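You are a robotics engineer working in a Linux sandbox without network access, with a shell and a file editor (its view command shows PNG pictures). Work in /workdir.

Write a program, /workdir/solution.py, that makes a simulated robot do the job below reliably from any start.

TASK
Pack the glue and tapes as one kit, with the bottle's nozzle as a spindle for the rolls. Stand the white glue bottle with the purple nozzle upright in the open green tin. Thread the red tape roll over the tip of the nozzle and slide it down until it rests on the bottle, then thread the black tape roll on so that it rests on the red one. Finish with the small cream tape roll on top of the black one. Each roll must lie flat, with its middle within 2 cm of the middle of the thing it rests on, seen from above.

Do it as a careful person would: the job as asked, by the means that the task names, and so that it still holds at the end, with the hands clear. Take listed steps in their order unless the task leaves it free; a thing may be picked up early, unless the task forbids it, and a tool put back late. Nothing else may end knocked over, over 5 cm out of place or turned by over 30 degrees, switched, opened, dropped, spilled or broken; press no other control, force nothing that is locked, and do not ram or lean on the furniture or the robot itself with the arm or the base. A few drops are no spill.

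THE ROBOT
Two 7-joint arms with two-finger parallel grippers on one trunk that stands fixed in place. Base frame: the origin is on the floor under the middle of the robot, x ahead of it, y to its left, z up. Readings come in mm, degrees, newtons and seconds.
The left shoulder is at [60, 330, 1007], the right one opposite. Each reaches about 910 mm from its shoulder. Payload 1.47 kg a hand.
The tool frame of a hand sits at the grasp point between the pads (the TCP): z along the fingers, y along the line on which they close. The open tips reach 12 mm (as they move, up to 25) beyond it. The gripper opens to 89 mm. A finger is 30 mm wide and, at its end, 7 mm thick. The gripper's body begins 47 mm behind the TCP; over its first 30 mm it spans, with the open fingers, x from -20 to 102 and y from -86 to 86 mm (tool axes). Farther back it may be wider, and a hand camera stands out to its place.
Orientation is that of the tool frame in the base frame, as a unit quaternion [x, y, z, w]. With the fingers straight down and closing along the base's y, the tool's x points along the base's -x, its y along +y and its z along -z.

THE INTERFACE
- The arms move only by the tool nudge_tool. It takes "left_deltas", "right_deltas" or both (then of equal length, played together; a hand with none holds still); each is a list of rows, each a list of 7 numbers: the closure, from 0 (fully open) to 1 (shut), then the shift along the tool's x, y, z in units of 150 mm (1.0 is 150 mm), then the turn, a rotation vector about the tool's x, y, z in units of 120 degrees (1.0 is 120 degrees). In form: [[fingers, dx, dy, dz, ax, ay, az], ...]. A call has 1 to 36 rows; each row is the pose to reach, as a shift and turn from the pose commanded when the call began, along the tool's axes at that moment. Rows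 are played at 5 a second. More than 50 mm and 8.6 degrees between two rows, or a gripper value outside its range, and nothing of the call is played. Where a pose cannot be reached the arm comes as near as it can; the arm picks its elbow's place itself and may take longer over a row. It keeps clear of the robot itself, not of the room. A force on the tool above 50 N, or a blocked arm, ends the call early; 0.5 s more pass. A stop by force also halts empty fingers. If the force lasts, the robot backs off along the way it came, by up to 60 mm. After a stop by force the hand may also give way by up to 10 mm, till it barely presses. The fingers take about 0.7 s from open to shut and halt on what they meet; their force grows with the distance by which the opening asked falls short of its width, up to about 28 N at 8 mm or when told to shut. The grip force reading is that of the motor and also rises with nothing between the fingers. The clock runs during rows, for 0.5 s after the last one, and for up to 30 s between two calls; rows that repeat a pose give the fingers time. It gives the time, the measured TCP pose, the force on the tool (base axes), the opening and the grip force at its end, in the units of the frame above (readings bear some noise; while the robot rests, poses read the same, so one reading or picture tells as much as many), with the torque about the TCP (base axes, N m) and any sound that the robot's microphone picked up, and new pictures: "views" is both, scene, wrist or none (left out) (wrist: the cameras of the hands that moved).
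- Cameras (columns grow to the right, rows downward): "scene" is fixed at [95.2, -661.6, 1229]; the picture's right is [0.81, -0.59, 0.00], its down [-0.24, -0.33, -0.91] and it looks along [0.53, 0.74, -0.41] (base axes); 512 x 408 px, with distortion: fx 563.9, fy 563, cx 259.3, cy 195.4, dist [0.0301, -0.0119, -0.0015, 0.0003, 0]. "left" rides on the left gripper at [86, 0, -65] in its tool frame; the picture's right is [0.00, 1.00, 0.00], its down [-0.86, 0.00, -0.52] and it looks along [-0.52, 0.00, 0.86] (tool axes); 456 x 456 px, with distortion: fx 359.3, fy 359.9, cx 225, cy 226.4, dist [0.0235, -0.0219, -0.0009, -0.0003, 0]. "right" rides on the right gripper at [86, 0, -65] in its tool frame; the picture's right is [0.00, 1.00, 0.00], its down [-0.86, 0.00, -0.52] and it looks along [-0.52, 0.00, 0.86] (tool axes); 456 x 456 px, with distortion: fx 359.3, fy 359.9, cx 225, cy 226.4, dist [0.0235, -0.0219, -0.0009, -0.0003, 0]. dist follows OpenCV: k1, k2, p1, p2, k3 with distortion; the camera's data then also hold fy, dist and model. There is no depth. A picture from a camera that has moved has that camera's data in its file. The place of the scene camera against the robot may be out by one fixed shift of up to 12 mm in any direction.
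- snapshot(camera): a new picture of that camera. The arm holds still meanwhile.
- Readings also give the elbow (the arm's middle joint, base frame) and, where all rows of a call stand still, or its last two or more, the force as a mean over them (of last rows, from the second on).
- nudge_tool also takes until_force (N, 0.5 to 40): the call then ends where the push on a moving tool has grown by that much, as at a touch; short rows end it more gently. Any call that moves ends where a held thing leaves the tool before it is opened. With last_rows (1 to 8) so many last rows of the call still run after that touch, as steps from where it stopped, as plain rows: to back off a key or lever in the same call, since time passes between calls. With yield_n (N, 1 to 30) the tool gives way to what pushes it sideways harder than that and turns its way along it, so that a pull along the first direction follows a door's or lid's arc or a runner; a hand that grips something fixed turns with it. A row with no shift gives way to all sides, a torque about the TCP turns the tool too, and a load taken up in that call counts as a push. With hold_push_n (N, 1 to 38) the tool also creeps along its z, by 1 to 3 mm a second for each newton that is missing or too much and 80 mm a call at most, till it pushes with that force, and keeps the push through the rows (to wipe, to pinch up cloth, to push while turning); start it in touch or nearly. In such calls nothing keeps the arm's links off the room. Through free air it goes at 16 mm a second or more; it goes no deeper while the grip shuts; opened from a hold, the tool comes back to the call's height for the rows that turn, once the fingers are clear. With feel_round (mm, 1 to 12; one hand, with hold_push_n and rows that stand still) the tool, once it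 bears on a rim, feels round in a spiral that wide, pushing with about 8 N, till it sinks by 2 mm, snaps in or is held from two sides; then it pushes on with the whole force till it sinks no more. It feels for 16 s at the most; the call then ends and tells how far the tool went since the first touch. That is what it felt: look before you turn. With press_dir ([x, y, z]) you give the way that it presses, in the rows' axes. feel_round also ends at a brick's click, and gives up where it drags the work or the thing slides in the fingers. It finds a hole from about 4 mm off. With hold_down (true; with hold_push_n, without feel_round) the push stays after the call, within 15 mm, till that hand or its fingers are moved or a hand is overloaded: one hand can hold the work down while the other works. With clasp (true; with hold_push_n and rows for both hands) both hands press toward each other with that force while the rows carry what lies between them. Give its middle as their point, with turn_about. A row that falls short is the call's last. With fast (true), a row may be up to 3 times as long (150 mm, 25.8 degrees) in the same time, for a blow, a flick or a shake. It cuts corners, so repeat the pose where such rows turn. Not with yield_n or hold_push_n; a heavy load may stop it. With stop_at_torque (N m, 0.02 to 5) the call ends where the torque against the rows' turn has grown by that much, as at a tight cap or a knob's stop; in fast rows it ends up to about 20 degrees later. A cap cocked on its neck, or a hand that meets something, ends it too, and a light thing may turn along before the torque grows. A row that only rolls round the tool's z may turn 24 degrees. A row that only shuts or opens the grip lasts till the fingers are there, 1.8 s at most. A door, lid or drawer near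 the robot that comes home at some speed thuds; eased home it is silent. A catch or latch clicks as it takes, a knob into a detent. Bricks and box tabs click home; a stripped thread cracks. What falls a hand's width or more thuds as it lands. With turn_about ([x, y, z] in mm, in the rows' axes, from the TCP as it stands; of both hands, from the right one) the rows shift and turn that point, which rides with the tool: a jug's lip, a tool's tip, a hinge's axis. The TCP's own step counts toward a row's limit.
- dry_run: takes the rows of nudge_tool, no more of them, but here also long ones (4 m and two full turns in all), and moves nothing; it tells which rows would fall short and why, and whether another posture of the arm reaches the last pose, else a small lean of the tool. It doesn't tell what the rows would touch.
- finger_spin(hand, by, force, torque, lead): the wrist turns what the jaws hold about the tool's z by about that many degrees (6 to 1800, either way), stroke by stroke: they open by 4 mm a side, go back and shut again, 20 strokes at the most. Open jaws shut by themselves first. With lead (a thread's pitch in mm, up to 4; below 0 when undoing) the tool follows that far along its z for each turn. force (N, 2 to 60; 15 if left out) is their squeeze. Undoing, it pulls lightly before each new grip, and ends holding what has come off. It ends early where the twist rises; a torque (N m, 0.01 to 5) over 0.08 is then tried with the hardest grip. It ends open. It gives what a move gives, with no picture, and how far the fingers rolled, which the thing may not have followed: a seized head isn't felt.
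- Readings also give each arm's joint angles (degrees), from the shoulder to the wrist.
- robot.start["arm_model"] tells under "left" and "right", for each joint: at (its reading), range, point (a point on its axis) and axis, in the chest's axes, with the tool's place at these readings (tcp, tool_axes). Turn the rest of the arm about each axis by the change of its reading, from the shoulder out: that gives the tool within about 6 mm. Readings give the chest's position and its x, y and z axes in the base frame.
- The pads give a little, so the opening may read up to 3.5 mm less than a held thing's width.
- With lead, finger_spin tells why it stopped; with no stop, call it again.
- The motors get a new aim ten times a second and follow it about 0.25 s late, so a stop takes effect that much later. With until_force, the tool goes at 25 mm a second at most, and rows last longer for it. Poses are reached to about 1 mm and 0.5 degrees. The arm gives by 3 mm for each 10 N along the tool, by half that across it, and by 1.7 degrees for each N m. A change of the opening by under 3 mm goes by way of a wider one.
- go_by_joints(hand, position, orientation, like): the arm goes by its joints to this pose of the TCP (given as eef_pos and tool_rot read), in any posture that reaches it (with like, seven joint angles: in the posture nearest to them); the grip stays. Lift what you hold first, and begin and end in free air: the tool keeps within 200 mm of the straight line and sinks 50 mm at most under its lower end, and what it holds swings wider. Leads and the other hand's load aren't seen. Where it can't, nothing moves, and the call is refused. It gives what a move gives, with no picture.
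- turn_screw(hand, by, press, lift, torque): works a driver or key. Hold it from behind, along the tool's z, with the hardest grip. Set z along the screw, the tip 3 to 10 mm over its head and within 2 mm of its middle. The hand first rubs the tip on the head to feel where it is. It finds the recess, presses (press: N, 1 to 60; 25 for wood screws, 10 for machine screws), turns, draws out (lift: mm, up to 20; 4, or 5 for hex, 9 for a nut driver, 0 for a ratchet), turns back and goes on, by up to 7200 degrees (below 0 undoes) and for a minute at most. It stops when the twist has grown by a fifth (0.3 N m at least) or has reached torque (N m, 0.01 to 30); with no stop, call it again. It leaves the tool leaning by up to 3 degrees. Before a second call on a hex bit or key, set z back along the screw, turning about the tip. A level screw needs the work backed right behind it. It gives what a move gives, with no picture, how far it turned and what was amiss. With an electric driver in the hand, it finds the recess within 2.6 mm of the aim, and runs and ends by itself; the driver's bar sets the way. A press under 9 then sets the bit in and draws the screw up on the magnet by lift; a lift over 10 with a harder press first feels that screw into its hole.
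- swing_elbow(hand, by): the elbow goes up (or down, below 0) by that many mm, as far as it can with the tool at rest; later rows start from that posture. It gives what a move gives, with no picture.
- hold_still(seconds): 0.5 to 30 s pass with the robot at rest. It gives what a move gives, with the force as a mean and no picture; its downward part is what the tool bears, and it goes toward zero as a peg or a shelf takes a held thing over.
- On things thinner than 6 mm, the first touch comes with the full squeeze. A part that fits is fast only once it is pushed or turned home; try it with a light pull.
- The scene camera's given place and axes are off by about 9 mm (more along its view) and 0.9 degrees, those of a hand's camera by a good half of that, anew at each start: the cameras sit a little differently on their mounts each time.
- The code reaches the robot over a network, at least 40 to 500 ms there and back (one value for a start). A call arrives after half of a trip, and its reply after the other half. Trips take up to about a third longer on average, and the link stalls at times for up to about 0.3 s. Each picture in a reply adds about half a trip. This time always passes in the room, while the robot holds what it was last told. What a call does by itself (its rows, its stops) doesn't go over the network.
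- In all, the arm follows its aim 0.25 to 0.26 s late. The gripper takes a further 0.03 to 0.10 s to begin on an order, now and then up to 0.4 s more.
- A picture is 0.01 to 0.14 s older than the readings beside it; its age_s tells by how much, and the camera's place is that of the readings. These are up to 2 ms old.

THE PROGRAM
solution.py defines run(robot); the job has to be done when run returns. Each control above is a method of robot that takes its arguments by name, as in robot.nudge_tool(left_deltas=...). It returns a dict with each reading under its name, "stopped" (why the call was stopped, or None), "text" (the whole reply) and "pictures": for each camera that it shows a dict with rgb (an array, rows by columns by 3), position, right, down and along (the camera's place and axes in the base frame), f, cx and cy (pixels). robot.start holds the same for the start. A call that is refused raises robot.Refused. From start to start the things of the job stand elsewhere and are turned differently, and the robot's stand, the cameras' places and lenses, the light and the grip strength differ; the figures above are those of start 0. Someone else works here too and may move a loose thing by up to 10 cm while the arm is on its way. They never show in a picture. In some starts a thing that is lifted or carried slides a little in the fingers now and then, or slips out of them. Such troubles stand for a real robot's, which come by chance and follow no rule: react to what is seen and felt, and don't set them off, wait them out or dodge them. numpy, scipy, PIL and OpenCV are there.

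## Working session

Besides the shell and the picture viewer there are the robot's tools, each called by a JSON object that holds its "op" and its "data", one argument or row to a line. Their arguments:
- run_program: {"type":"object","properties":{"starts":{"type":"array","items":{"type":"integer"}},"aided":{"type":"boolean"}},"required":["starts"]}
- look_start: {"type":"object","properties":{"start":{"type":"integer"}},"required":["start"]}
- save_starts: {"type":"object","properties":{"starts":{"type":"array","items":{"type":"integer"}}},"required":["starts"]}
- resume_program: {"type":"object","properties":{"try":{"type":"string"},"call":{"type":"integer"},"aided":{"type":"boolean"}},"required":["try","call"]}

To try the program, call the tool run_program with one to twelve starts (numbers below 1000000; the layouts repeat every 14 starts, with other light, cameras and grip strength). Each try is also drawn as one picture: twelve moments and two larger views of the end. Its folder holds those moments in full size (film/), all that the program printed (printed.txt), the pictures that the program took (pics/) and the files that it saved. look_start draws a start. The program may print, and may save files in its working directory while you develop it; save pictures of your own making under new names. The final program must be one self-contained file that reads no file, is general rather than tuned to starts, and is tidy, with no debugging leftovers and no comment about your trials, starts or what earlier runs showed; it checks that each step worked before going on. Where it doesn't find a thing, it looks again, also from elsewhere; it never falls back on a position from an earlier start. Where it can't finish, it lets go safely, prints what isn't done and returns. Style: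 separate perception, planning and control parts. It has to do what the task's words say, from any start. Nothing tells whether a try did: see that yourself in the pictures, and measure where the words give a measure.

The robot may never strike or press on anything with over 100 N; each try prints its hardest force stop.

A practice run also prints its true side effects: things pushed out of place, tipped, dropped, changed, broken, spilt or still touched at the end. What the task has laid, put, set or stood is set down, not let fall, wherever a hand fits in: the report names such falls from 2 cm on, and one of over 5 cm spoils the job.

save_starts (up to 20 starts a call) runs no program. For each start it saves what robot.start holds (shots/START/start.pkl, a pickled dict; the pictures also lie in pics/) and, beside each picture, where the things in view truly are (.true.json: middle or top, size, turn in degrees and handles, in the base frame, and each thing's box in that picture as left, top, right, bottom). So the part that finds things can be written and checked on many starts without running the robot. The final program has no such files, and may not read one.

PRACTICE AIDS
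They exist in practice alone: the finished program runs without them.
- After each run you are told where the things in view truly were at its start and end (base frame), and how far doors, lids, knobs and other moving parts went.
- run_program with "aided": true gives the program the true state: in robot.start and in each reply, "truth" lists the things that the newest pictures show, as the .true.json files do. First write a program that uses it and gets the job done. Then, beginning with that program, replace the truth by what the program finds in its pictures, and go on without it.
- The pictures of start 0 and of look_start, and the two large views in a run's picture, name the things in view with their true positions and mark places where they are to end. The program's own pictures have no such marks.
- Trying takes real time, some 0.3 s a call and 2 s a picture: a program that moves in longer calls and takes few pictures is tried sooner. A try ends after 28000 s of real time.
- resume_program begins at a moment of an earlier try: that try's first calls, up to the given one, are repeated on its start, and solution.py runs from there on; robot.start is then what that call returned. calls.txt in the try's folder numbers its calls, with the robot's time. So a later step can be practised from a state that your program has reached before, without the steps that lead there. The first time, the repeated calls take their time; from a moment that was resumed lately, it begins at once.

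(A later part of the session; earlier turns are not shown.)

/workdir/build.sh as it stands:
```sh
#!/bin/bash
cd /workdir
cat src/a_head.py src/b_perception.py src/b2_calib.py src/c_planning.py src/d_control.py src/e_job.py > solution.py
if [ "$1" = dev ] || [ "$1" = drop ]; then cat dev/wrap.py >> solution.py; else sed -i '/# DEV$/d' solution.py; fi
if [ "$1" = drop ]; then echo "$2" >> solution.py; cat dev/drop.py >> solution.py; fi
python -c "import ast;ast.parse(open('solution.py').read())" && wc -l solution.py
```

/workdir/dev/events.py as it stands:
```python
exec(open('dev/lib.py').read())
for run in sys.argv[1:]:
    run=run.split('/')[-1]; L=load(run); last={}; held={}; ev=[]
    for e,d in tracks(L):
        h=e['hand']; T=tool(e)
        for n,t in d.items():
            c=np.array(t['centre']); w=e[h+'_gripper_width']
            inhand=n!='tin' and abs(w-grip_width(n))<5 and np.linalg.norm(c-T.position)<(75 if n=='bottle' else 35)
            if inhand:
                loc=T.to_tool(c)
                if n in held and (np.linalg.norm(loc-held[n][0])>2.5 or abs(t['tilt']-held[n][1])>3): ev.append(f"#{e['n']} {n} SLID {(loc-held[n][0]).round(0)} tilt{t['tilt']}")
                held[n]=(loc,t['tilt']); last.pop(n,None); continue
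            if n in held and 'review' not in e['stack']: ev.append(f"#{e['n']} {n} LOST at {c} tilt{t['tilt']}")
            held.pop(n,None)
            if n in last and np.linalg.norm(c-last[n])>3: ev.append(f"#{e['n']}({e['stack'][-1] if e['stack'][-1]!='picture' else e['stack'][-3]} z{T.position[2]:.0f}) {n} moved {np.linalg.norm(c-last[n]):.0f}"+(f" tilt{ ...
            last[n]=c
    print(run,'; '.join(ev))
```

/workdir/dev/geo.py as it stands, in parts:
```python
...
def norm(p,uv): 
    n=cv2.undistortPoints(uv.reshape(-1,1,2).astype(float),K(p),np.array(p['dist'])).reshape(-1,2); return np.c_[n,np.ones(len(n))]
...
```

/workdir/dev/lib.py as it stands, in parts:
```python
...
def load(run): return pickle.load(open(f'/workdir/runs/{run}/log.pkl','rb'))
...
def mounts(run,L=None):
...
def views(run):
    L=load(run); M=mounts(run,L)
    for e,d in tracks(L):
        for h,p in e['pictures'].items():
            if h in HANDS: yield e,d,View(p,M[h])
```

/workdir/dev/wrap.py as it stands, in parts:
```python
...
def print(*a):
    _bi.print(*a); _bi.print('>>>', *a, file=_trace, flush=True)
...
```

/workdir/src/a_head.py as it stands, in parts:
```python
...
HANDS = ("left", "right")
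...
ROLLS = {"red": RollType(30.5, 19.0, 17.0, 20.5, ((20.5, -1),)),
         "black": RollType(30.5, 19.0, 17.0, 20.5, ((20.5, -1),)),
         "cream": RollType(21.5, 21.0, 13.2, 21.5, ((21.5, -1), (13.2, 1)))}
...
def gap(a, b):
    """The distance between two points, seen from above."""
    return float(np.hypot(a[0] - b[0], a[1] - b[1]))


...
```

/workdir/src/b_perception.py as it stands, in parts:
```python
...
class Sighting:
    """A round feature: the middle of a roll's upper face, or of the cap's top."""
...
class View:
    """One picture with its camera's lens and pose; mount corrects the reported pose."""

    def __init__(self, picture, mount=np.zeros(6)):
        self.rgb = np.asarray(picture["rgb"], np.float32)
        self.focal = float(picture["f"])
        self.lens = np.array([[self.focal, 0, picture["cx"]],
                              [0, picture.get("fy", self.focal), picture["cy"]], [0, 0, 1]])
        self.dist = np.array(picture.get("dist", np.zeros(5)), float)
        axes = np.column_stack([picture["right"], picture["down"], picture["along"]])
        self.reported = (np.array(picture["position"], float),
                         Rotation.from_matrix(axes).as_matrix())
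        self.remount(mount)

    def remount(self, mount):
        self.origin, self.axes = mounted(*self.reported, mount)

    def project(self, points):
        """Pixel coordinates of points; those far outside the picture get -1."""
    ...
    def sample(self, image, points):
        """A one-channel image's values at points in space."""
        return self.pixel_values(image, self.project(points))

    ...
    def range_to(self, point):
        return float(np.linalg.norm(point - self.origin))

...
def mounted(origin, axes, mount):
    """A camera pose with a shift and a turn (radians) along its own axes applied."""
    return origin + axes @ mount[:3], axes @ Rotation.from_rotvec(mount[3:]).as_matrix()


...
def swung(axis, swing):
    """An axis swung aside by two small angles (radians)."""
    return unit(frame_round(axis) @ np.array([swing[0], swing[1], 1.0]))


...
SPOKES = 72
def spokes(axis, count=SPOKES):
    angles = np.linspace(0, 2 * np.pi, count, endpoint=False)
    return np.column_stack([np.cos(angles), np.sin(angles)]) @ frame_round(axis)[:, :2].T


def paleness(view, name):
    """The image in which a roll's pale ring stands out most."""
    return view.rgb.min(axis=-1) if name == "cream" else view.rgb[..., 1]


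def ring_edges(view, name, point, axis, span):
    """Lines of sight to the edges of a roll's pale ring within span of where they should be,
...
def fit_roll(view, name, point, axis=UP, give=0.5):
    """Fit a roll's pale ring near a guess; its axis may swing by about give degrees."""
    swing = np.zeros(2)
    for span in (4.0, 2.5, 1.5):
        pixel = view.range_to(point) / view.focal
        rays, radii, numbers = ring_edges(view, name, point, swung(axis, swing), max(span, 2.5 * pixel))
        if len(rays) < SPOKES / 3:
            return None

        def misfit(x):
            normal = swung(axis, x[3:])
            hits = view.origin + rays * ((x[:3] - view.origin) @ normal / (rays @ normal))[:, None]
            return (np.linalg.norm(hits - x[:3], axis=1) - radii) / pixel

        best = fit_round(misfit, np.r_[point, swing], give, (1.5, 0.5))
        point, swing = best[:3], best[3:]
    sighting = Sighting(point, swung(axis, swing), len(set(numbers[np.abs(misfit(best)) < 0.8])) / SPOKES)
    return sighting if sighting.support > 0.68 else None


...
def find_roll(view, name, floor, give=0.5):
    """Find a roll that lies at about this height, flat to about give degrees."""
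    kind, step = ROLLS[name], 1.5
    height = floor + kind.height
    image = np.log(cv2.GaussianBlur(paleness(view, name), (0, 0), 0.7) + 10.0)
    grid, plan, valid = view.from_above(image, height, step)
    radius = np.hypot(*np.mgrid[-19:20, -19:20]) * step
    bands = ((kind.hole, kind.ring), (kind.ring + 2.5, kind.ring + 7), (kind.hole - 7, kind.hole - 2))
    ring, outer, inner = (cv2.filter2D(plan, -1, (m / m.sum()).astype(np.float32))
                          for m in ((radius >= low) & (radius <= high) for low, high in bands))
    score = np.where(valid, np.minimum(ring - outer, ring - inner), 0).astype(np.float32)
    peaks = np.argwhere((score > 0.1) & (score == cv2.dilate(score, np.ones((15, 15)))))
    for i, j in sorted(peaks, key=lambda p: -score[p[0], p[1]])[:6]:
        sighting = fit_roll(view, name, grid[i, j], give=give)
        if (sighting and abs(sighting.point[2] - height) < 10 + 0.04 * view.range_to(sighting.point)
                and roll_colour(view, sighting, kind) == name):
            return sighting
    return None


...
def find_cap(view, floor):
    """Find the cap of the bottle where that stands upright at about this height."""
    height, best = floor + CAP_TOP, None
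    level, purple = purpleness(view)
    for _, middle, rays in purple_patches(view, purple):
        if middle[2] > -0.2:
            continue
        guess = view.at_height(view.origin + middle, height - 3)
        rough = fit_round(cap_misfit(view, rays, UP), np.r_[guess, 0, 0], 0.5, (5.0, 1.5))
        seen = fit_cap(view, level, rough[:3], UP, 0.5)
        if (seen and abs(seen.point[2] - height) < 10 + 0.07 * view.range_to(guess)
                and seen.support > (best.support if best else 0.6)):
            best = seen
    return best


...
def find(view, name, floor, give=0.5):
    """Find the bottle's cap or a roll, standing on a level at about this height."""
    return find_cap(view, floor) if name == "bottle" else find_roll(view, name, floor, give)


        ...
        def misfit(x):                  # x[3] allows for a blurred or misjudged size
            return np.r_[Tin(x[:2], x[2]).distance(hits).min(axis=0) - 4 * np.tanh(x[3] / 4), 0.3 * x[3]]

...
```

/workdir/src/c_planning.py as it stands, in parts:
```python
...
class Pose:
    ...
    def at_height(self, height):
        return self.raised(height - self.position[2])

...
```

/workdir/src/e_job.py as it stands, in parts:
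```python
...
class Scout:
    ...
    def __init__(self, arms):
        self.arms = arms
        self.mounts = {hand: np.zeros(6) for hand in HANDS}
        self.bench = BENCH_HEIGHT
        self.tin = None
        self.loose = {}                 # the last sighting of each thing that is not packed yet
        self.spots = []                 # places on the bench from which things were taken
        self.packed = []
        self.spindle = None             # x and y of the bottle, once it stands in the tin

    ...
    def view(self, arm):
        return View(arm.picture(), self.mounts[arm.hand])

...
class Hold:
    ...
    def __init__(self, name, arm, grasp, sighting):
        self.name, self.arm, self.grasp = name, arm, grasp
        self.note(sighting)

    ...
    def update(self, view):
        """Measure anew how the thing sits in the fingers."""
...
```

```bash
cd /workdir && cut -c1-210 runs/014_start30/trace.txt | sed -n 1,140p | grep -v calibrate | head -130
```

```text
#1 park/travel/travel r t3.8 [430, -400, 1070] w88.8 Fz0.1
      T glu [695, -245, 820] t0 | ins [649, 161, 759] t0 | ins [542, 185, 759] t0 | pap [534, -112, 760] t0 | bat [582, 17, 775] t0
#2 survey/travel/travel l t7.8 [620, 255, 1070] w88.7 Fz-0.5
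#3 survey/view/picture l t7.8 [620, 255, 1070] w88.7 Fz-0.5 pic
#4 park/travel/travel l t12.4 [430, 400, 1070] w88.7 Fz0.0
      T glu [695, -245, 820] t0 | ins [649, 161, 759] t0 | ins [542, 185, 759] t0 | pap [534, -112, 760] t0
#5 survey/travel/travel r t14.2 [620, -255, 1070] w88.8 Fz-0.4
      T glu [695, -245, 820] t0 | ins [649, 161, 759] t0 | ins [542, 185, 759] t0 | pap [534, -112, 760] t0 | bat [582, 17, 775] t0
#6 survey/view/picture r t14.2 [620, -255, 1070] w88.8 Fz-0.4 pic
#7 park/travel/travel r t19.0 [430, -400, 1070] w88.8 Fz0.0
      T glu [695, -245, 820] t0 | ins [649, 161, 759] t0 | ins [542, 185, 759] t0 | pap [534, -112, 760] t0
#8 survey/travel/travel l t21.6 [560, 40, 1070] w88.7 Fz-1.9
      T glu [695, -245, 820] t0 | ins [649, 161, 759] t0 | ins [542, 185, 759] t0 | pap [534, -112, 760] t0 | bat [582, 17, 775] t0
#9 survey/view/picture l t21.6 [560, 40, 1070] w88.7 Fz-1.9 pic
#15 take_turn/park/travel l t52.8 [538, 244, 1000] w88.7 Fz0.4
#16 park/travel/travel l t55.4 [430, 400, 1069] w88.7 Fz-0.3
      T glu [695, -245, 820] t0 | ins [649, 161, 759] t0 | ins [542, 185, 759] t0 | pap [534, -112, 760] t0
#17 look_round/travel/travel r t57.1 [468, -137, 1040] w88.8 Fz0.0
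      T glu [695, -245, 820] t0 | ins [649, 161, 759] t0 | ins [542, 185, 759] t0 | pap [534, -112, 760] t0 | bat [582, 17, 775] t0
... plan bottle Grasp(hand='right', heading=7.760553313919517, tilt=25, width=29.8, opening=51.8)
#23 approach/hover/set_opening r t84.4 [501, -66, 950] w52.1 Fz-0.1
#24 approach/hover/travel r t85.6 [500, -67, 999] w52.1 Fz0.0
#25 hover/travel/travel r t88.4 [693, -243, 1001] w52.1 Fz0.4
#26 watch/view/picture r t88.4 [693, -243, 1001] w52.1 Fz0.4 pic
#27 watch/view/picture r t88.4 [693, -243, 1001] w52.1 Fz0.4 pic
#28 approach/come_near r t99.3 [688, -246, 932] w52.1 Fz-0.2 pic
#29 pick/approach/feel_down r t106.0 [688, -245, 872] w52.1 Fz0.6 pic
#30 pick/grip/set_opening r t111.3 [688, -245, 872] w29.4 Fz0.1
      T glu [695, -244, 820] t1 | ins [649, 161, 759] t0 | ins [542, 185, 759] t0 | pap [534, -112, 760] t0 | bat [582, 17, 775] t0
#31 pick/grip r t113.8 [688, -245, 941] w29.4 Fz-1.5 pic
      T glu [694, -245, 888] t1 | ins [649, 161, 759] t0 | ins [542, 185, 759] t0 | pap [534, -112, 760] t0 | bat [582, 17, 775] t0
#32 aim/carry r t117.7 [585, -5, 940] w0.0 Fz0.5 STOP stopped in row 11 (right hand): the held thing left the tool; the comm pic
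      T glu [649, -142, 820] t0 | ins [649, 161, 759] t0 | ins [542, 185, 759] t0 | pap [534, -112, 760] t0 | bat [582, 17, 775] t0
>>> While standing the glue bottle in the tin: it slipped out of the fingers.
#33 start_over/let_go/set_opening r t119.3 [587, -7, 940] w88.6 Fz0.0
#34 seek/survey/travel r t120.7 [586, -7, 999] w88.6 Fz0.3
#35 survey/travel/travel r t122.7 [620, -253, 1069] w88.6 Fz0.3
#36 survey/view/picture r t122.7 [620, -253, 1069] w88.6 Fz0.3 pic
... plan bottle Grasp(hand='right', heading=17.86102190812336, tilt=25, width=29.8, opening=51.8)
#37 approach/hover/set_opening r t128.8 [620, -255, 1070] w51.6 Fz-0.2
#38 hover/travel/travel r t130.9 [642, -143, 1000] w51.6 Fz0.1
#39 watch/view/picture r t130.9 [642, -143, 1000] w51.6 Fz0.1 pic
#40 approach/come_near r t135.2 [642, -144, 931] w51.6 Fz0.2 pic
#41 pick/approach/feel_down r t142.9 [642, -143, 871] w51.6 Fz1.3 pic
#42 pick/grip/set_opening r t147.7 [642, -143, 872] w28.9 Fz0.2
      T glu [649, -141, 820] t0 | ins [649, 161, 759] t0 | ins [542, 185, 759] t0 | pap [534, -112, 760] t0 | bat [582, 17, 775] t0
#43 pick/grip r t149.5 [642, -143, 942] w28.9 Fz-2.0 pic
      T glu [649, -141, 890] t0 | ins [649, 161, 759] t0 | ins [542, 185, 759] t0 | pap [534, -112, 760] t0 | bat [582, 17, 775] t0
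#44 aim/carry r t151.9 [591, -20, 942] w0.0 Fz-0.9 STOP stopped in row 7 (right hand): the held thing left the tool; the comma pic
      T glu [649, -139, 820] t1 | ins [649, 161, 759] t0 | ins [542, 185, 759] t0 | pap [534, -112, 760] t0 | bat [582, 17, 775] t0
>>> While standing the glue bottle in the tin: it slipped out of the fingers.
#45 start_over/let_go/set_opening r t153.6 [593, -24, 942] w88.7 Fz-1.3
      T glu [648, -138, 820] t0 | ins [649, 161, 759] t0 | ins [542, 185, 759] t0 | pap [534, -112, 760] t0 | bat [582, 17, 775] t0
#46 seek/survey/travel r t154.8 [593, -24, 1000] w88.7 Fz-0.4
#47 survey/travel/travel r t156.1 [620, -256, 1070] w88.7 Fz0.3
#48 survey/view/picture r t156.1 [620, -256, 1070] w88.7 Fz0.3 pic
... plan bottle Grasp(hand='right', heading=18.127528022740485, tilt=25, width=29.8, opening=51.8)
#49 approach/hover/set_opening r t161.4 [620, -255, 1070] w51.9 Fz-0.6
#50 hover/travel/travel r t163.4 [642, -141, 1001] w51.9 Fz0.2
#51 watch/view/picture r t163.4 [642, -141, 1001] w51.9 Fz0.2 pic
#52 approach/come_near r t168.6 [641, -140, 931] w51.9 Fz0.1 pic
#53 pick/approach/feel_down r t176.2 [642, -140, 872] w51.9 Fz0.1 pic
#54 pick/grip/set_opening r t181.4 [642, -140, 872] w29.1 Fz0.9
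#55 pick/grip r t183.2 [641, -140, 941] w29.1 Fz-2.3 pic
      T glu [647, -139, 890] t0 | ins [649, 161, 759] t0 | ins [542, 185, 759] t0 | pap [534, -112, 760] t0 | bat [582, 17, 775] t0
#56 aim/carry r t185.6 [590, -13, 940] w0.0 Fz0.1 STOP stopped in row 7 (right hand): the held thing left the tool; the comma pic
      T glu [645, -134, 820] t0 | ins [649, 161, 759] t0 | ins [542, 185, 759] t0 | pap [534, -112, 760] t0 | bat [582, 17, 775] t0
>>> While standing the glue bottle in the tin: it slipped out of the fingers.
#57 start_over/let_go/set_opening r t187.3 [591, -16, 940] w88.9 Fz0.1
#58 seek/survey/travel r t188.4 [590, -17, 999] w88.9 Fz-0.7
#59 survey/travel/travel r t189.8 [620, -256, 1070] w88.9 Fz0.7
#60 survey/view/picture r t189.8 [620, -256, 1070] w88.9 Fz0.7 pic
... plan bottle Grasp(hand='right', heading=18.606730819262864, tilt=25, width=29.8, opening=51.8)
#61 approach/hover/set_opening r t194.6 [620, -255, 1069] w51.9 Fz-0.8
#62 hover/travel/travel r t196.6 [638, -137, 1000] w51.9 Fz0.1
#63 watch/view/picture r t196.6 [638, -137, 1000] w51.9 Fz0.1 pic
#64 approach/come_near r t201.7 [639, -136, 932] w51.9 Fz0.6 pic
#65 pick/approach/feel_down r t207.0 [638, -136, 872] w51.9 Fz-0.3 pic
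#66 pick/grip/set_opening r t213.1 [638, -136, 872] w29.2 Fz0.2
      T glu [645, -134, 820] t1 | ins [649, 161, 759] t0 | ins [542, 185, 759] t0 | pap [534, -112, 760] t0 | bat [582, 17, 775] t0
#67 pick/grip r t215.8 [638, -136, 941] w0.0 Fz0.7 STOP stopped in row 5 (right hand): the held thing left the tool; the comma pic
      T glu [642, -141, 820] t0 | ins [649, 161, 759] t0 | ins [542, 185, 759] t0 | pap [534, -112, 760] t0 | bat [582, 17, 775] t0
>>> While standing the glue bottle in the tin: it slipped out of the fingers.
#68 start_over/let_go/set_opening r t218.3 [638, -136, 942] w88.8 Fz-0.4
#69 seek/survey/travel r t219.7 [638, -135, 1000] w88.8 Fz1.2
#70 survey/travel/travel r t220.9 [620, -256, 1070] w88.8 Fz0.7
#71 survey/view/picture r t220.9 [620, -256, 1070] w88.8 Fz0.7 pic
... plan bottle Grasp(hand='right', heading=18.130561223284253, tilt=25, width=29.8, opening=51.8)
#72 approach/hover/set_opening r t226.6 [620, -255, 1070] w51.5 Fz0.2
#73 hover/travel/travel r t227.9 [634, -141, 999] w51.5 Fz0.1
#74 watch/view/picture r t227.9 [634, -141, 999] w51.5 Fz0.1 pic
#75 approach/come_near r t231.9 [635, -142, 932] w51.5 Fz0.4 pic
#76 pick/approach/feel_down r t238.6 [635, -142, 872] w51.5 Fz-0.1 pic
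#77 pick/grip/set_opening r t243.7 [635, -142, 872] w29.3 Fz-0.4
      T glu [642, -140, 820] t0 | ins [649, 161, 759] t0 | ins [542, 185, 759] t0 | pap [534, -112, 760] t0 | bat [582, 17, 775] t0
#78 pick/grip r t245.5 [635, -142, 942] w29.3 Fz-0.7 pic
      T glu [642, -140, 890] t1 | ins [649, 161, 759] t0 | ins [542, 185, 759] t0 | pap [534, -112, 760] t0 | bat [582, 17, 775] t0
#79 aim/carry r t248.0 [577, 13, 941] w29.3 Fz-0.8 pic
      T glu [583, 17, 890] t0 | ins [649, 161, 759] t0 | ins [542, 185, 759] t0 | pap [534, -112, 760] t0 | bat [582, 17, 775] t0
#80 stand/lower r t251.6 [577, 13, 888] w29.3 Fz-1.0
      T glu [583, 17, 836] t0 | ins [649, 161, 759] t0 | ins [542, 185, 759] t0 | pap [534, -112, 760] t0 | bat [582, 17, 775] t0
#81 touch_down/lower r t254.0 [577, 13, 876] w29.3 Fz0.5 STOP stopped in row 8 (right hand): the force on the tool changed by as muc
      T glu [583, 18, 824] t0 | ins [649, 161, 759] t0 | ins [542, 185, 759] t0 | pap [534, -112, 760] t0 | bat [582, 17, 775] t0
... touch bottle True -0.7
#82 stand/release/set_opening r t256.1 [578, 13, 876] w50.6 Fz-0.5
      T glu [582, 17, 824] t0 | ins [649, 161, 759] t0 | ins [542, 185, 759] t0 | pap [534, -112, 760] t0 | bat [582, 17, 775] t0
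#83 stand/release/rise r t258.1 [578, 14, 946] w50.6 Fz0.1
#84 pack/in_place/look_round r t259.5 [584, 20, 965] w50.6 Fz-0.7 pic
... review bottle 1.3 1.8 0.2 0.97
... plan red Grasp(hand='left', heading=-16.026698446735335, tilt=20, width=61.0, opening=83.0)
#85 take_turn/park/travel r t262.7 [584, 21, 1000] w50.6 Fz-0.1
#86 park/travel/travel r t264.9 [430, -400, 1069] w50.6 Fz-0.2
      T glu [582, 17, 824] t0 | ins [649, 161, 759] t0 | ins [542, 185, 759] t0 | pap [534, -112, 760] t0
#87 approach/hover/set_opening l t266.1 [430, 401, 1069] w82.8 Fz0.2
#88 hover/travel/travel l t268.1 [644, 162, 999] w82.8 Fz-0.7
      T glu [582, 17, 824] t0 | ins [649, 161, 759] t0 | ins [542, 185, 759] t0 | pap [534, -112, 760] t0 | bat [582, 17, 775] t0
#89 watch/view/picture l t268.1 [644, 162, 999] w82.8 Fz-0.7 pic
#90 approach/come_near l t272.2 [646, 162, 837] w82.8 Fz0.3 pic
#91 pick/approach/feel_down l t278.7 [646, 162, 777] w82.8 Fz-1.1 pic
#92 pick/grip/set_opening l t283.4 [646, 162, 777] w61.9 Fz0.2
      T glu [582, 17, 824] t0 | ins [649, 161, 760] t0 | ins [542, 185, 759] t0 | pap [534, -112, 760] t0 | bat [582, 17, 775] t0
#93 pick/grip l t285.3 [646, 162, 847] w61.9 Fz-0.4 pic
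      T glu [582, 17, 824] t0 | ins [649, 161, 830] t0 | ins [542, 185, 759] t0 | pap [534, -112, 760] t0 | bat [582, 17, 775] t0
#94 aim/carry l t287.3 [645, 162, 937] w61.9 Fz-0.6
      T glu [582, 17, 824] t0 | ins [648, 161, 919] t0 | ins [542, 185, 759] t0 | pap [534, -112, 760] t0 | bat [582, 17, 775] t0
#95 aim/carry l t290.2 [531, 48, 935] w61.7 Fz-0.5 pic
      T glu [582, 17, 824] t0 | ins [533, 46, 918] t0 | ins [542, 185, 759] t0 | pap [534, -112, 760] t0 | bat [582, 17, 775] t0
#96 pack/thread l t292.7 [580, 19, 936] w61.7 Fz0.5
      T glu [582, 17, 824] t0 | ins [583, 17, 919] t0 | ins [542, 185, 759] t0 | pap [534, -112, 760] t0 | bat [582, 17, 775] t0
#97 thread/lower l t295.1 [580, 19, 898] w61.7 Fz0.1 pic
```

```bash
cd /workdir && cut -c1-210 runs/014_start12/trace.txt | tail -75; python dev/events.py runs/014_*
```

```text
#69 pack/in_place/look_round l t225.2 [630, 190, 966] w82.9 Fz-0.7 pic
#70 pack/in_place/look_round l t229.2 [629, 188, 965] w82.9 Fz-0.4 pic
... review red 0.8 -0.3 4.7 0.96
... plan black Grasp(hand='left', heading=7.928389640926523, tilt=15, width=61.0, opening=83.0)
#71 approach/hover/set_opening l t231.4 [629, 188, 965] w82.9 Fz-0.8
#72 approach/hover/travel l t232.6 [629, 188, 1000] w82.9 Fz0.2
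#73 hover/travel/travel l t234.9 [630, 409, 1000] w82.9 Fz-0.8
#74 watch/view/picture l t234.9 [630, 409, 1000] w82.9 Fz-0.8 pic
#75 approach/come_near l t239.9 [630, 410, 838] w82.9 Fz0.9 pic
#76 pick/approach/feel_down l t244.7 [630, 409, 777] w82.9 Fz-0.2 pic
#77 pick/grip/set_opening l t248.6 [630, 409, 778] w61.2 Fz-0.2
      T glu [626, 189, 824] t0 | ins [627, 190, 845] t3 | ins [632, 409, 760] t0 | pap [599, -56, 760] t0 | bat [625, 189, 775] t0
#78 pick/grip l t250.3 [630, 409, 847] w61.2 Fz-1.1 pic
      T glu [626, 189, 824] t0 | ins [627, 190, 845] t3 | ins [633, 410, 829] t0 | pap [599, -56, 760] t0 | bat [625, 189, 775] t0
#79 aim/carry l t252.8 [630, 409, 936] w61.2 Fz-0.5
      T glu [626, 189, 824] t0 | ins [627, 190, 845] t3 | ins [632, 409, 918] t0 | pap [599, -56, 760] t0 | bat [625, 189, 775] t0
#80 aim/carry l t256.2 [571, 205, 936] w61.2 Fz0.1 pic
      T glu [626, 189, 824] t0 | ins [627, 190, 845] t3 | ins [574, 205, 918] t1 | pap [599, -56, 760] t0 | bat [625, 189, 775] t0
#81 pack/thread l t258.7 [624, 191, 936] w61.2 Fz-0.6
      T glu [626, 189, 824] t0 | ins [627, 190, 845] t3 | ins [626, 190, 918] t1 | pap [599, -56, 760] t0 | bat [625, 189, 775] t0
#82 thread/lower l t261.0 [624, 191, 896] w61.2 Fz-0.7 pic
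      T glu [626, 189, 824] t0 | ins [627, 190, 845] t3 | ins [627, 191, 879] t1 | pap [599, -56, 760] t0 | bat [625, 189, 775] t0
#83 thread/lower l t262.1 [624, 190, 898] w61.2 Fz0.0
      T glu [626, 189, 824] t0 | ins [627, 190, 845] t3 | ins [627, 189, 880] t1 | pap [599, -56, 760] t0 | bat [625, 189, 775] t0
#84 touch_down/lower l t264.9 [624, 190, 881] w61.2 Fz-1.3 STOP stopped in row 10 (left hand): the force on the tool changed by as muc pic
      T glu [626, 189, 824] t0 | ins [626, 189, 844] t1 | ins [627, 189, 863] t1 | pap [599, -56, 760] t0 | bat [625, 189, 775] t0
... touch black True -0.1
#85 thread/release/set_opening l t266.8 [624, 190, 881] w83.7 Fz0.3
      T glu [626, 189, 824] t0 | ins [626, 189, 845] t1 | ins [627, 189, 864] t1 | pap [599, -56, 760] t0 | bat [625, 189, 775] t0
#86 thread/release/rise l t268.8 [624, 190, 952] w83.7 Fz0.2
#87 pack/in_place/look_round l t269.8 [629, 189, 965] w83.7 Fz-0.1 pic
... review black 0.6 0.5 0.6 1.0
... plan cream Grasp(hand='left', heading=-0.34021100215597766, tilt=25, width=43.0, opening=65.0)
#88 approach/hover/set_opening l t272.1 [629, 189, 965] w64.3 Fz0.4
#89 approach/hover/travel l t273.2 [629, 189, 1000] w64.3 Fz-0.7
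#90 hover/travel/travel l t275.3 [835, 326, 999] w64.3 Fz0.0
      T glu [626, 189, 824] t0 | ins [626, 189, 845] t1 | ins [627, 189, 864] t1 | pap [599, -56, 760] t0
#91 watch/view/picture l t275.3 [835, 326, 999] w64.3 Fz0.0 pic
>>> While laying the cream roll on the black one: it is no longer where it was.
#92 survey/travel/travel l t280.0 [620, 256, 1071] w64.3 Fz0.2
      T glu [626, 189, 824] t0 | ins [626, 189, 845] t1 | ins [627, 189, 864] t1 | pap [599, -56, 760] t0 | bat [625, 189, 775] t0
#93 survey/view/picture l t280.0 [620, 256, 1071] w64.3 Fz0.2 pic
#94 park/travel/travel l t288.6 [430, 401, 1069] w64.3 Fz0.3
#95 survey/travel/travel r t291.0 [619, -255, 1071] w50.6 Fz0.2
#96 survey/view/picture r t291.0 [619, -255, 1071] w50.6 Fz0.2 pic
... plan cream Grasp(hand='right', heading=27.013738160532416, tilt=25, width=43.0, opening=65.0)
#97 approach/hover/set_opening r t294.9 [620, -255, 1069] w65.0 Fz-0.6
#98 hover/travel/travel r t296.2 [593, -58, 999] w65.0 Fz-1.2
#99 watch/view/picture r t296.2 [593, -58, 999] w65.0 Fz-1.2 pic
#100 approach/come_near r t299.2 [592, -59, 840] w65.0 Fz-0.8 pic
#101 pick/approach/feel_down r t302.8 [594, -59, 781] w65.0 Fz0.2 pic
#102 pick/grip/set_opening r t305.1 [593, -59, 781] w42.0 Fz0.9
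      T glu [626, 189, 824] t0 | ins [626, 189, 845] t1 | ins [627, 189, 864] t1 | pap [599, -56, 761] t0 | bat [625, 189, 775] t0
#103 pick/grip r t306.8 [593, -60, 851] w42.0 Fz0.0 pic
      T glu [626, 189, 824] t0 | ins [626, 189, 845] t1 | ins [627, 189, 864] t1 | pap [599, -57, 830] t0 | bat [625, 189, 775] t0
#104 aim/carry r t308.8 [593, -59, 940] w42.0 Fz0.7
      T glu [626, 189, 824] t0 | ins [626, 189, 845] t1 | ins [627, 189, 864] t1 | pap [599, -56, 920] t0 | bat [625, 189, 775] t0
#105 aim/carry r t311.6 [583, 149, 939] w42.0 Fz-0.4 pic
      T glu [626, 189, 824] t0 | ins [626, 189, 845] t1 | ins [627, 189, 864] t1 | pap [587, 153, 919] t0 | bat [625, 189, 775] t0
#106 pack/thread r t314.1 [622, 184, 940] w42.0 Fz-0.6
      T glu [626, 189, 824] t0 | ins [626, 189, 845] t1 | ins [627, 189, 864] t1 | pap [627, 189, 920] t1 | bat [625, 189, 775] t0
#107 thread/lower r t316.0 [622, 185, 910] w42.0 Fz-0.3 pic
      T glu [626, 189, 824] t0 | ins [626, 189, 845] t1 | ins [627, 189, 864] t1 | pap [627, 189, 890] t1 | bat [625, 189, 775] t0
#108 thread/lower r t317.3 [622, 184, 910] w42.0 Fz-0.1
      T glu [626, 189, 824] t0 | ins [626, 189, 845] t1 | ins [627, 189, 864] t1 | pap [627, 189, 889] t1 | bat [625, 189, 775] t0
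#109 touch_down/lower r t319.2 [622, 184, 904] w42.0 Fz1.4 STOP stopped in row 5 (right hand): the force on the tool changed by as muc pic
      T glu [626, 190, 824] t0 | ins [626, 189, 844] t1 | ins [627, 189, 863] t1 | pap [627, 189, 883] t1 | bat [625, 189, 775] t0
... touch cream True -0.2
#110 thread/release/set_opening r t321.2 [622, 184, 904] w63.9 Fz0.1
      T glu [626, 189, 824] t0 | ins [626, 189, 844] t1 | ins [627, 189, 863] t1 | pap [627, 189, 883] t1 | bat [625, 189, 775] t0
#111 thread/release/rise r t323.2 [622, 185, 974] w63.9 Fz0.0
#112 pack/in_place/look_round r t324.8 [613, 177, 964] w63.9 Fz-0.2 pic
... review cream 0.7 0.1 1.1 1.0
#113 finish/park/travel r t326.7 [598, 164, 1000] w63.9 Fz0.0
#114 park/travel/travel r t330.1 [431, -400, 1070] w63.9 Fz-0.1
014_start12 #37 bottle LOST at [626. 190. 824.] tilt0; #45(feel_down z778) red moved 79; #68 red LOST at [627. 190. 845.] tilt3; #87 black LOST at [627. 189. 864.] tilt1; #112 cream LOST at [627. 189. 883.] tilt1
014_start3 #34 bottle LOST at [574. 138. 824.] tilt0; #53 red LOST at [575. 137. 845.] tilt1; #71 black LOST at [576. 138. 864.] tilt0; #84 cream SLID [ 0.  1. -0.] tilt7; #86 cream SLID [-0. -1.  1.] tilt0; #89 cream LOST at [575. 138. 884.] tilt0
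014_start30 #32 bottle LOST at [ 649. -142.  820.] tilt0; #44 bottle LOST at [ 649. -139.  820.] tilt1; #56 bottle LOST at [ 645. -134.  820.] tilt0; #67(grip z941) bottle moved 8; #84 bottle LOST at [582.  17. 824.] tilt0; #103 red LOST at [582.  17. 845.] tilt0; #120 black LOST at [583.  16. 864.] tilt0; #138 cream LOST at [583.  16. 883.] tilt0
014_start32 #37 bottle LOST at [667.  21. 824.] tilt0; #56 red LOST at [667.  21. 845.] tilt1; #73 black LOST at [668.  21. 863.] tilt0; #91 cream LOST at [667.  21. 883.] tilt0
014_start37 #54 bottle LOST at [714.  92. 824.] tilt0; #63(grip z847) red moved 8; #77 red SLID [-2. -0.  2.] tilt1; #85 red LOST at [714.  93. 845.] tilt2; #102 black LOST at [716.  92. 864.] tilt0; #120 cream LOST at [715.  92. 884.] tilt0
014_start5 #30(grip z942) bottle moved 7; #47 bottle LOST at [644.  32. 824.] tilt0; #56(grip z850) red moved 6; #78 red LOST at [644.  32. 845.] tilt0; #95 black LOST at [643.  32. 864.] tilt0; #113 cream LOST at [641.  32. 884.] tilt0
```

```bash
cd /workdir && cat > dev/t_false.py <<'EOF'
exec(open('dev/lib.py').read())
names=sys.argv[1].split(',')
for run in sys.argv[2:]:
    run=run.split('/')[-1]; last={}
    for e,d,v in views(run):
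        last.update(d)
        for n in names:
            s=find(v,n,750)
            if s and n in last:
                c=np.array(last[n]['centre']); err=gap(s.point,c)
                if err>25 : print(run,e['n'],e['stack'][-3:],n,s.point.round(),c,round(s.support,2),round(v.range_to(s.point)),v.project(s.point).round())
EOF
time python dev/t_false.py cream runs/014_start12 runs/014_start30 runs/012_start3[0-5]
```

```text
014_start12 12 ['take_stock', 'calibrate', 'look_round'] cream [599. 397. 773.] [599. -56. 760.] 0.69 293 [302. 353.]
012_start30 30 ['watch', 'view', 'picture'] cream [ 558. -417.  762.] [ 534. -112.  760.] 0.68 423 [376. 394.]
012_start30 86 ['thread', 'aim', 'carry'] cream [ 466. -194.  774.] [538. -15. 920.] 0.69 353 [352. 389.]
012_start32 116 ['review'] cream [637.  41. 776.] [ 698. -278.  760.] 0.72 300 [203. 249.]
012_start33 57 ['review'] cream [ 552. -181.  764.] [ 725. -306.  760.] 0.68 411 [353. 398.]
012_start33 110 ['review'] cream [ 569. -198.  783.] [645.  30. 884.] 0.69 403 [385. 408.]
real	7m35.529s
user	7m31.778s
sys	0m3.270s
```

```bash
cd /workdir && cat > dev/t_f2.py <<'EOF'
exec(open('dev/lib.py').read())
cases=[('014_start12',12),('012_start30',30),('012_start30',86),('012_start32',116),('012_start33',57),('012_start33',110)]
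ims=[]
for run,n in cases:
    L=load(run); M=mounts(run,L)
    e=[e for e in L if e['n']==n][0]
    for h,p in e['pictures'].items():
        v=View(p,M[h]); s=find(v,'cream',750)
        im=np.ascontiguousarray(p['rgb'][...,::-1]).copy()
        if s:
            for r in (21.5,13.2):
                for q in v.project(s.point+r*spokes(s.axis,36)): cv2.circle(im,tuple(int(x) for x in q),1,(0,0,255),-1)
        ims.append(im)
cv2.imwrite('viz/a.png',np.vstack([np.hstack(ims[i:i+3]) for i in (0,3)]))
EOF
python dev/t_f2.py
```

```text
(no output)
```

View /workdir/viz/a.png

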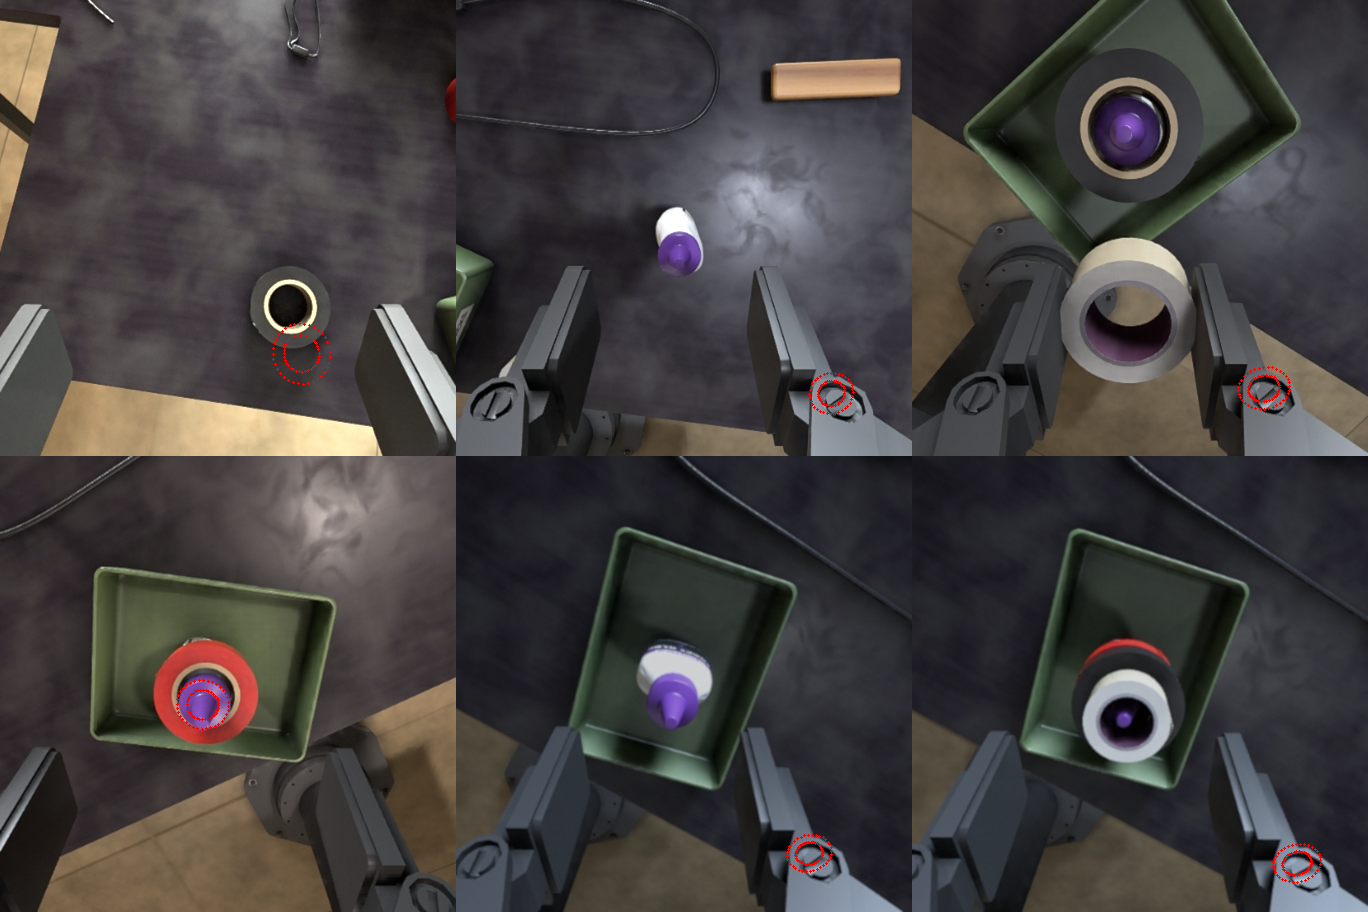

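```bash
cd /workdir && ls runs | tr '\n' ' ' && cat > dev/t_stats.py <<'EOF'
import os; os.environ['OMP_NUM_THREADS']='1'; os.environ['OPENBLAS_NUM_THREADS']='1'
exec(open('dev/lib.py').read())
cv2.setNumThreads(1)
out=[]
def details(v,n,s):
    pixel=v.range_to(s.point)/v.focal
    rays,radii,numbers=ring_edges(v,n,s.point,s.axis,max(1.5,2.5*pixel))
    hits=v.origin+rays*((s.point-v.origin)@s.axis/(rays@s.axis))[:,None]
    ok=np.abs(np.linalg.norm(hits-s.point,axis=1)-radii)/pixel<0.8
    per=[np.sum(ok&(radii==r))/SPOKES for r,_ in ROLLS[n].edges]
    lines=spokes(s.axis); P=paleness(v,n)
    b=lambda r,img=P: v.sample(img,s.point+lines*r)+6
    ring=b(17.5 if n=='cream' else 19)
    col=[np.nanmedian(b(17.5 if n=='cream' else 19,v.rgb[...,c])) for c in range(3)]
    return dict(per=per,outer=np.nanmedian(b(25)/ring),inner=np.nanmedian(b(10)/ring),even=np.nanpercentile(ring,15)/np.nanpercentile(ring,85),col=col)
for run in sys.argv[2:]:
    run=run.split('/')[-1]; last={}
    for e,d,v in views(run):
        last.update(d)
        st=set(e['stack'])
        if st&{'thread','aim','carry','lower','grip'}: continue
        for n in ROLLS:
            s=find(v,n,750)
            if s and n in last:
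                cands=[np.array(last[k]['centre']) for k in ([n] if n=='cream' else ['red','black']) if k in last]
                c=min(cands,key=lambda c:gap(s.point,c))
                out.append(dict(run=run,n=e['n'],name=n,stack=e['stack'][-2:],err=gap(v.at_height(s.point,c[2]+ROLLS[n].height/2),c),dz=s.point[2]-c[2]-ROLLS[n].height/2,cz=c[2],rng=v.range_to(s.point),sup=s.support,**details(v,n,s)))
    pickle.dump(out,open(sys.argv[1],'wb'))
EOF
(python dev/t_stats.py dev/st1.pkl runs/012_* > /tmp/s1.txt 2>&1 &) ; python dev/t_stats.py dev/st2.pkl runs/014_* runs/011_* ; cat /tmp/s1.txt
```

```text
002_start0 003_start0 004_start0 005_start1 006_start0 007_start1 007_start10 007_start11 007_start12 007_start13 007_start2 007_start3 007_start4 007_start6 007_start7 007_start8 007_start9 008_start0 009_start1 009_start2 009_start3 009_start4 009_start5 009_start6 010_start10 010_start11 010_start12 010_start13 010_start14 010_start15 010_start16 010_start17 010_start18 010_start7 010_start8 010_start9 011_start12 011_start19 011_start20 011_start21 011_start22 011_start23 011_start24 011_start25 011_start26 011_start27 011_start28 011_start29 012_start12 012_start30 012_start31 012_start32 012_start33 012_start34 012_start35 012_start36 012_start37 012_start38 012_start39 012_start40 013_start0 013_start1 013_start10 013_start11 013_start2 013_start3 013_start4 013_start5 013_start6 013_start7 013_start8 013_start9 014_start12 014_start3 014_start30 014_start32 014_start37 014_start5 
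Still running in the background as job /tmp/bash_jobs.1000/9cea669334f2 (pid 4891).
```

```bash
cd /workdir && ps aux | grep t_stats | head; python - <<'EOF'
import pickle
for f in ('dev/st1.pkl','dev/st2.pkl'):
    R=pickle.load(open(f,'rb')); print(len(R), sorted({r['run'] for r in R}))
EOF
top -bn1 | head -12
```

```text
agent     5100  0.0  0.0   4320  2668 ?        S    20:38   0:00 grep t_stats
453 ['012_start12', '012_start30', '012_start31', '012_start32', '012_start33', '012_start34', '012_start35', '012_start36', '012_start37', '012_start38', '012_start39', '012_start40']
410 ['011_start12', '011_start19', '011_start20', '011_start21', '014_start12', '014_start3', '014_start30', '014_start32', '014_start37', '014_start5']
top - 20:38:26 up  4:51,  0 users,  load average: 1.11, 1.64, 1.63
Tasks: 76 total, 2 running, 74 sleep, 0 d-sleep, 0 stopped, 0 zombie
%Cpu(s): 52.5 us,  0.0 sy,  0.0 ni, 47.5 id,  0.0 wa,  0.0 hi,  0.0 si,  0.0 st 
MiB Mem :   3987.3 total,   3092.2 free,    473.7 used,    648.1 buff/cache     
MiB Swap:      0.0 total,      0.0 free,      0.0 used.   3513.5 avail Mem 

  PID USER      PR  NI    VIRT    RES    SHR S  %CPU  %MEM     TIME+ COMMAND
 4898 agent     20   0  469868 158460  56956 R  98.2   3.9  20:21.22 python3.13
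    1 root      10 -10   68308  13808  10048 S   0.0   0.3   1:27.58 process_a+
    2 root      20   0       0      0      0 S   0.0   0.0   0:00.00 kthreadd
    3 root      20   0       0      0      0 S   0.0   0.0   0:00.00 pool_work+
    4 root       0 -20       0      0      0 I   0.0   0.0   0:00.00 kworker/R+
```

```bash
cd /workdir && kill 4898; cat > dev/t_st.py <<'EOF'
import pickle,numpy as np
R=pickle.load(open('dev/st1.pkl','rb'))+pickle.load(open('dev/st2.pkl','rb'))
np.set_printoptions(precision=2,suppress=True,linewidth=200)
for n in ('red','black','cream'):
    T=[r for r in R if r['name']==n and r['err']<25]; F=[r for r in R if r['name']==n and r['err']>=25]
    print(n,len(T),len(F))
    q=[0,1,5,50,95,99,100]
    for k,f in dict(sup=lambda r:r['sup'],per0=lambda r:r['per'][0],per1=lambda r:r['per'][-1],pmean=lambda r:np.mean(r['per']),outer=lambda r:r['outer'],inner=lambda r:r['inner'],even=lambda r:r['even'],b_r=lambda r:r['col'][2]/r['col'][0],g_r=lambda r:r['col'][1]/r['col'][0],dz=lambda r:r['dz'],dzr=lambda r:r['dz']/(6+.03*r['rng'])).items():
        print('  ',k,np.percentile([f(r) for r in T],q),'| F',np.array([f(r) for r in F]))
    for r in F: print('    ',r['run'],r['n'],r['stack'],round(r['err']))
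EOF
python dev/t_st.py
```

```text
red 252 0
   sup [0.68 0.8  1.   1.   1.   1.   1.  ] | F []
   per0 [0.68 0.8  1.   1.   1.   1.   1.  ] | F []
   per1 [0.68 0.8  1.   1.   1.   1.   1.  ] | F []
   pmean [0.68 0.8  1.   1.   1.   1.   1.  ] | F []
   outer [0.27 0.28 0.3  0.35 0.42 0.44 0.52] | F []
   inner [0.06 0.06 0.06 0.12 0.24 0.29 0.48] | F []
   even [0.19 0.62 0.67 0.96 0.98 1.   1.  ] | F []
   b_r [0.63 0.64 0.65 0.71 0.83 0.9  0.94] | F []
   g_r [0.77 0.79 0.8  0.87 0.99 1.   1.  ] | F []
   dz [-2.9  -2.63 -2.13  0.23  2.43  3.7   5.2 ] | F []
   dzr [-0.25 -0.2  -0.14  0.01  0.18  0.24  0.28] | F []
black 251 0
   sup [0.72 0.78 1.   1.   1.   1.   1.  ] | F []
   per0 [0.72 0.78 1.   1.   1.   1.   1.  ] | F []
   per1 [0.72 0.78 1.   1.   1.   1.   1.  ] | F []
   pmean [0.72 0.78 1.   1.   1.   1.   1.  ] | F []
   outer [0.25 0.26 0.29 0.34 0.4  0.49 0.55] | F []
   inner [0.05 0.05 0.06 0.1  0.18 0.24 0.49] | F []
   even [0.17 0.76 0.88 0.97 1.   1.   1.  ] | F []
   b_r [0.62 0.65 0.67 0.78 0.88 0.89 0.91] | F []
   g_r [0.84 0.85 0.86 0.91 1.   1.   1.  ] | F []
   dz [-3.38 -2.78 -2.12  0.8   4.13  5.    8.2 ] | F []
   dzr [-0.27 -0.21 -0.14  0.06  0.23  0.27  0.42] | F []
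cream 346 14
   sup [0.68 0.74 0.88 1.   1.   1.   1.  ] | F [0.72 0.68 0.72 0.68 0.69 0.82 0.69 0.68 0.74 0.71 0.68 0.69 0.69 0.68]
   per0 [0.4  0.53 0.73 0.97 1.   1.   1.  ] | F [0.31 0.14 0.62 0.21 0.17 0.62 0.35 0.5  0.6  0.4  0.26 0.28 0.33 0.53]
   per1 [0.5  0.61 0.73 1.   1.   1.   1.  ] | F [0.6  0.62 0.18 0.56 0.56 0.26 0.4  0.43 0.29 0.46 0.58 0.47 0.57 0.31]
   pmean [0.51 0.64 0.78 0.98 1.   1.   1.  ] | F [0.45 0.38 0.4  0.38 0.36 0.44 0.38 0.47 0.44 0.43 0.42 0.38 0.45 0.42]
   outer [0.15 0.16 0.18 0.28 0.46 0.61 0.81] | F [0.65 0.83 0.65 0.81 0.63 0.7  1.   0.77 0.67 0.99 0.65 1.05 0.66 0.73]
   inner [0.04 0.06 0.07 0.14 0.36 0.4  0.41] | F [0.56 0.52 0.88 0.64 0.59 1.04 0.9  0.92 0.91 0.8  0.55 0.85 0.52 0.87]
   even [0.19 0.2  0.37 0.96 0.99 1.   1.  ] | F [0.82 0.83 0.58 0.75 0.78 0.74 0.66 0.66 0.58 0.48 0.81 0.4  0.72 0.73]
   b_r [0.85 0.85 0.86 0.97 1.06 1.09 1.09] | F [1.12 1.1  1.29 1.21 1.22 1.22 0.93 1.41 1.3  0.81 1.11 0.92 1.12 1.41]
   g_r [0.92 0.92 0.93 0.99 1.02 1.03 1.03] | F [1.06 1.05 0.65 1.09 1.09 0.64 0.92 0.66 0.64 0.87 1.07 0.92 1.07 0.71]
   dz [-1.48 -0.32  0.26  2.89  5.88 14.   15.43] | F [  -0.68   -8.9     5.     -6.03 -111.96   16.06    2.43   10.67    8.43   18.17    2.88   20.89   27.75   12.63]
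   dzr [-0.11 -0.02  0.02  0.19  0.38  0.78  0.87] | F [-0.04 -0.48  0.33 -0.33 -6.19  1.13  0.16  0.73  0.57  1.27  0.15  1.36  1.44  0.87]
     012_start12 21 ['view', 'picture'] 476
     012_start30 30 ['view', 'picture'] 301
     012_start32 116 ['review'] 326
     012_start33 57 ['review'] 214
     012_start33 110 ['review'] 124
     012_start36 63 ['review'] 252
     014_start12 12 ['calibrate', 'look_round'] 453
     014_start3 53 ['in_place', 'look_round'] 375
     014_start32 56 ['in_place', 'look_round'] 327
     014_start37 14 ['calibrate', 'look_round'] 528
     011_start12 23 ['view', 'picture'] 475
     011_start12 190 ['view', 'picture'] 447
     011_start12 419 ['view', 'picture'] 444
     011_start21 68 ['review'] 358
```

```bash
cd /workdir && python - <<'EOF'
import re
p='src/b_perception.py'; s=open(p).read()
s=s.replace('''    sighting = Sighting(point, swung(axis, swing), len(set(numbers[np.abs(misfit(best)) < 0.8])) / SPOKES)
    return sighting if sighting.support > 0.68 else None
''','''    fitting = numbers[np.abs(misfit(best)) < 0.8]
    support = len(set(fitting)) / SPOKES
    if support < 0.68 or len(fitting) < 0.55 * SPOKES * len(ROLLS[name].edges):
        return None
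    return Sighting(point, swung(axis, swing), support)
''')
s=s.replace('''    def __init__(self, picture, mount=np.zeros(6)):''','''    def __init__(self, picture, mount=None):''')
s=s.replace('''        self.origin, self.axes = mounted(*self.reported, mount)
''','''        self.origin, self.axes = self.reported if mount is None else mounted(*self.reported, mount)
        self.doubt = 14.0 if mount is None else 6.0         # how far heights may be out from close by
''')
s=s.replace('''abs(sighting.point[2] - height) < 10 + 0.04 * view.range_to(sighting.point)''','''abs(sighting.point[2] - height) < view.doubt + 0.03 * view.range_to(sighting.point)''')
s=s.replace('''abs(seen.point[2] - height) < 10 + 0.07 * view.range_to(guess)''','''abs(seen.point[2] - height) < view.doubt + 0.08 * view.range_to(guess)''')
open(p,'w').write(s)
p='src/e_job.py'; s=open(p).read()
s=s.replace("self.mounts = {hand: np.zeros(6) for hand in HANDS}","self.mounts = dict.fromkeys(HANDS)")
open(p,'w').write(s)
EOF
python - <<'EOF'
import pickle,glob,numpy as np
M=np.array([m for f in glob.glob('/workdir/runs/*/mounts.pkl') for m in pickle.load(open(f,'rb')).values()])
print(len(M),M.std(0).round(3),np.abs(M).max(0).round(3))
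EOF
cd /workdir; ./build.sh drop "SEED=1; STOP=False; NAMES=['bottle']; PHASES=['carry']"
```

```text
102 [3.120e+00 3.025e+00 5.980e+00 5.000e-03 5.000e-03 6.000e-03] [9.5250e+00 7.4690e+00 1.5551e+01 1.3000e-02 1.5000e-02 1.6000e-02]
1631 solution.py
```

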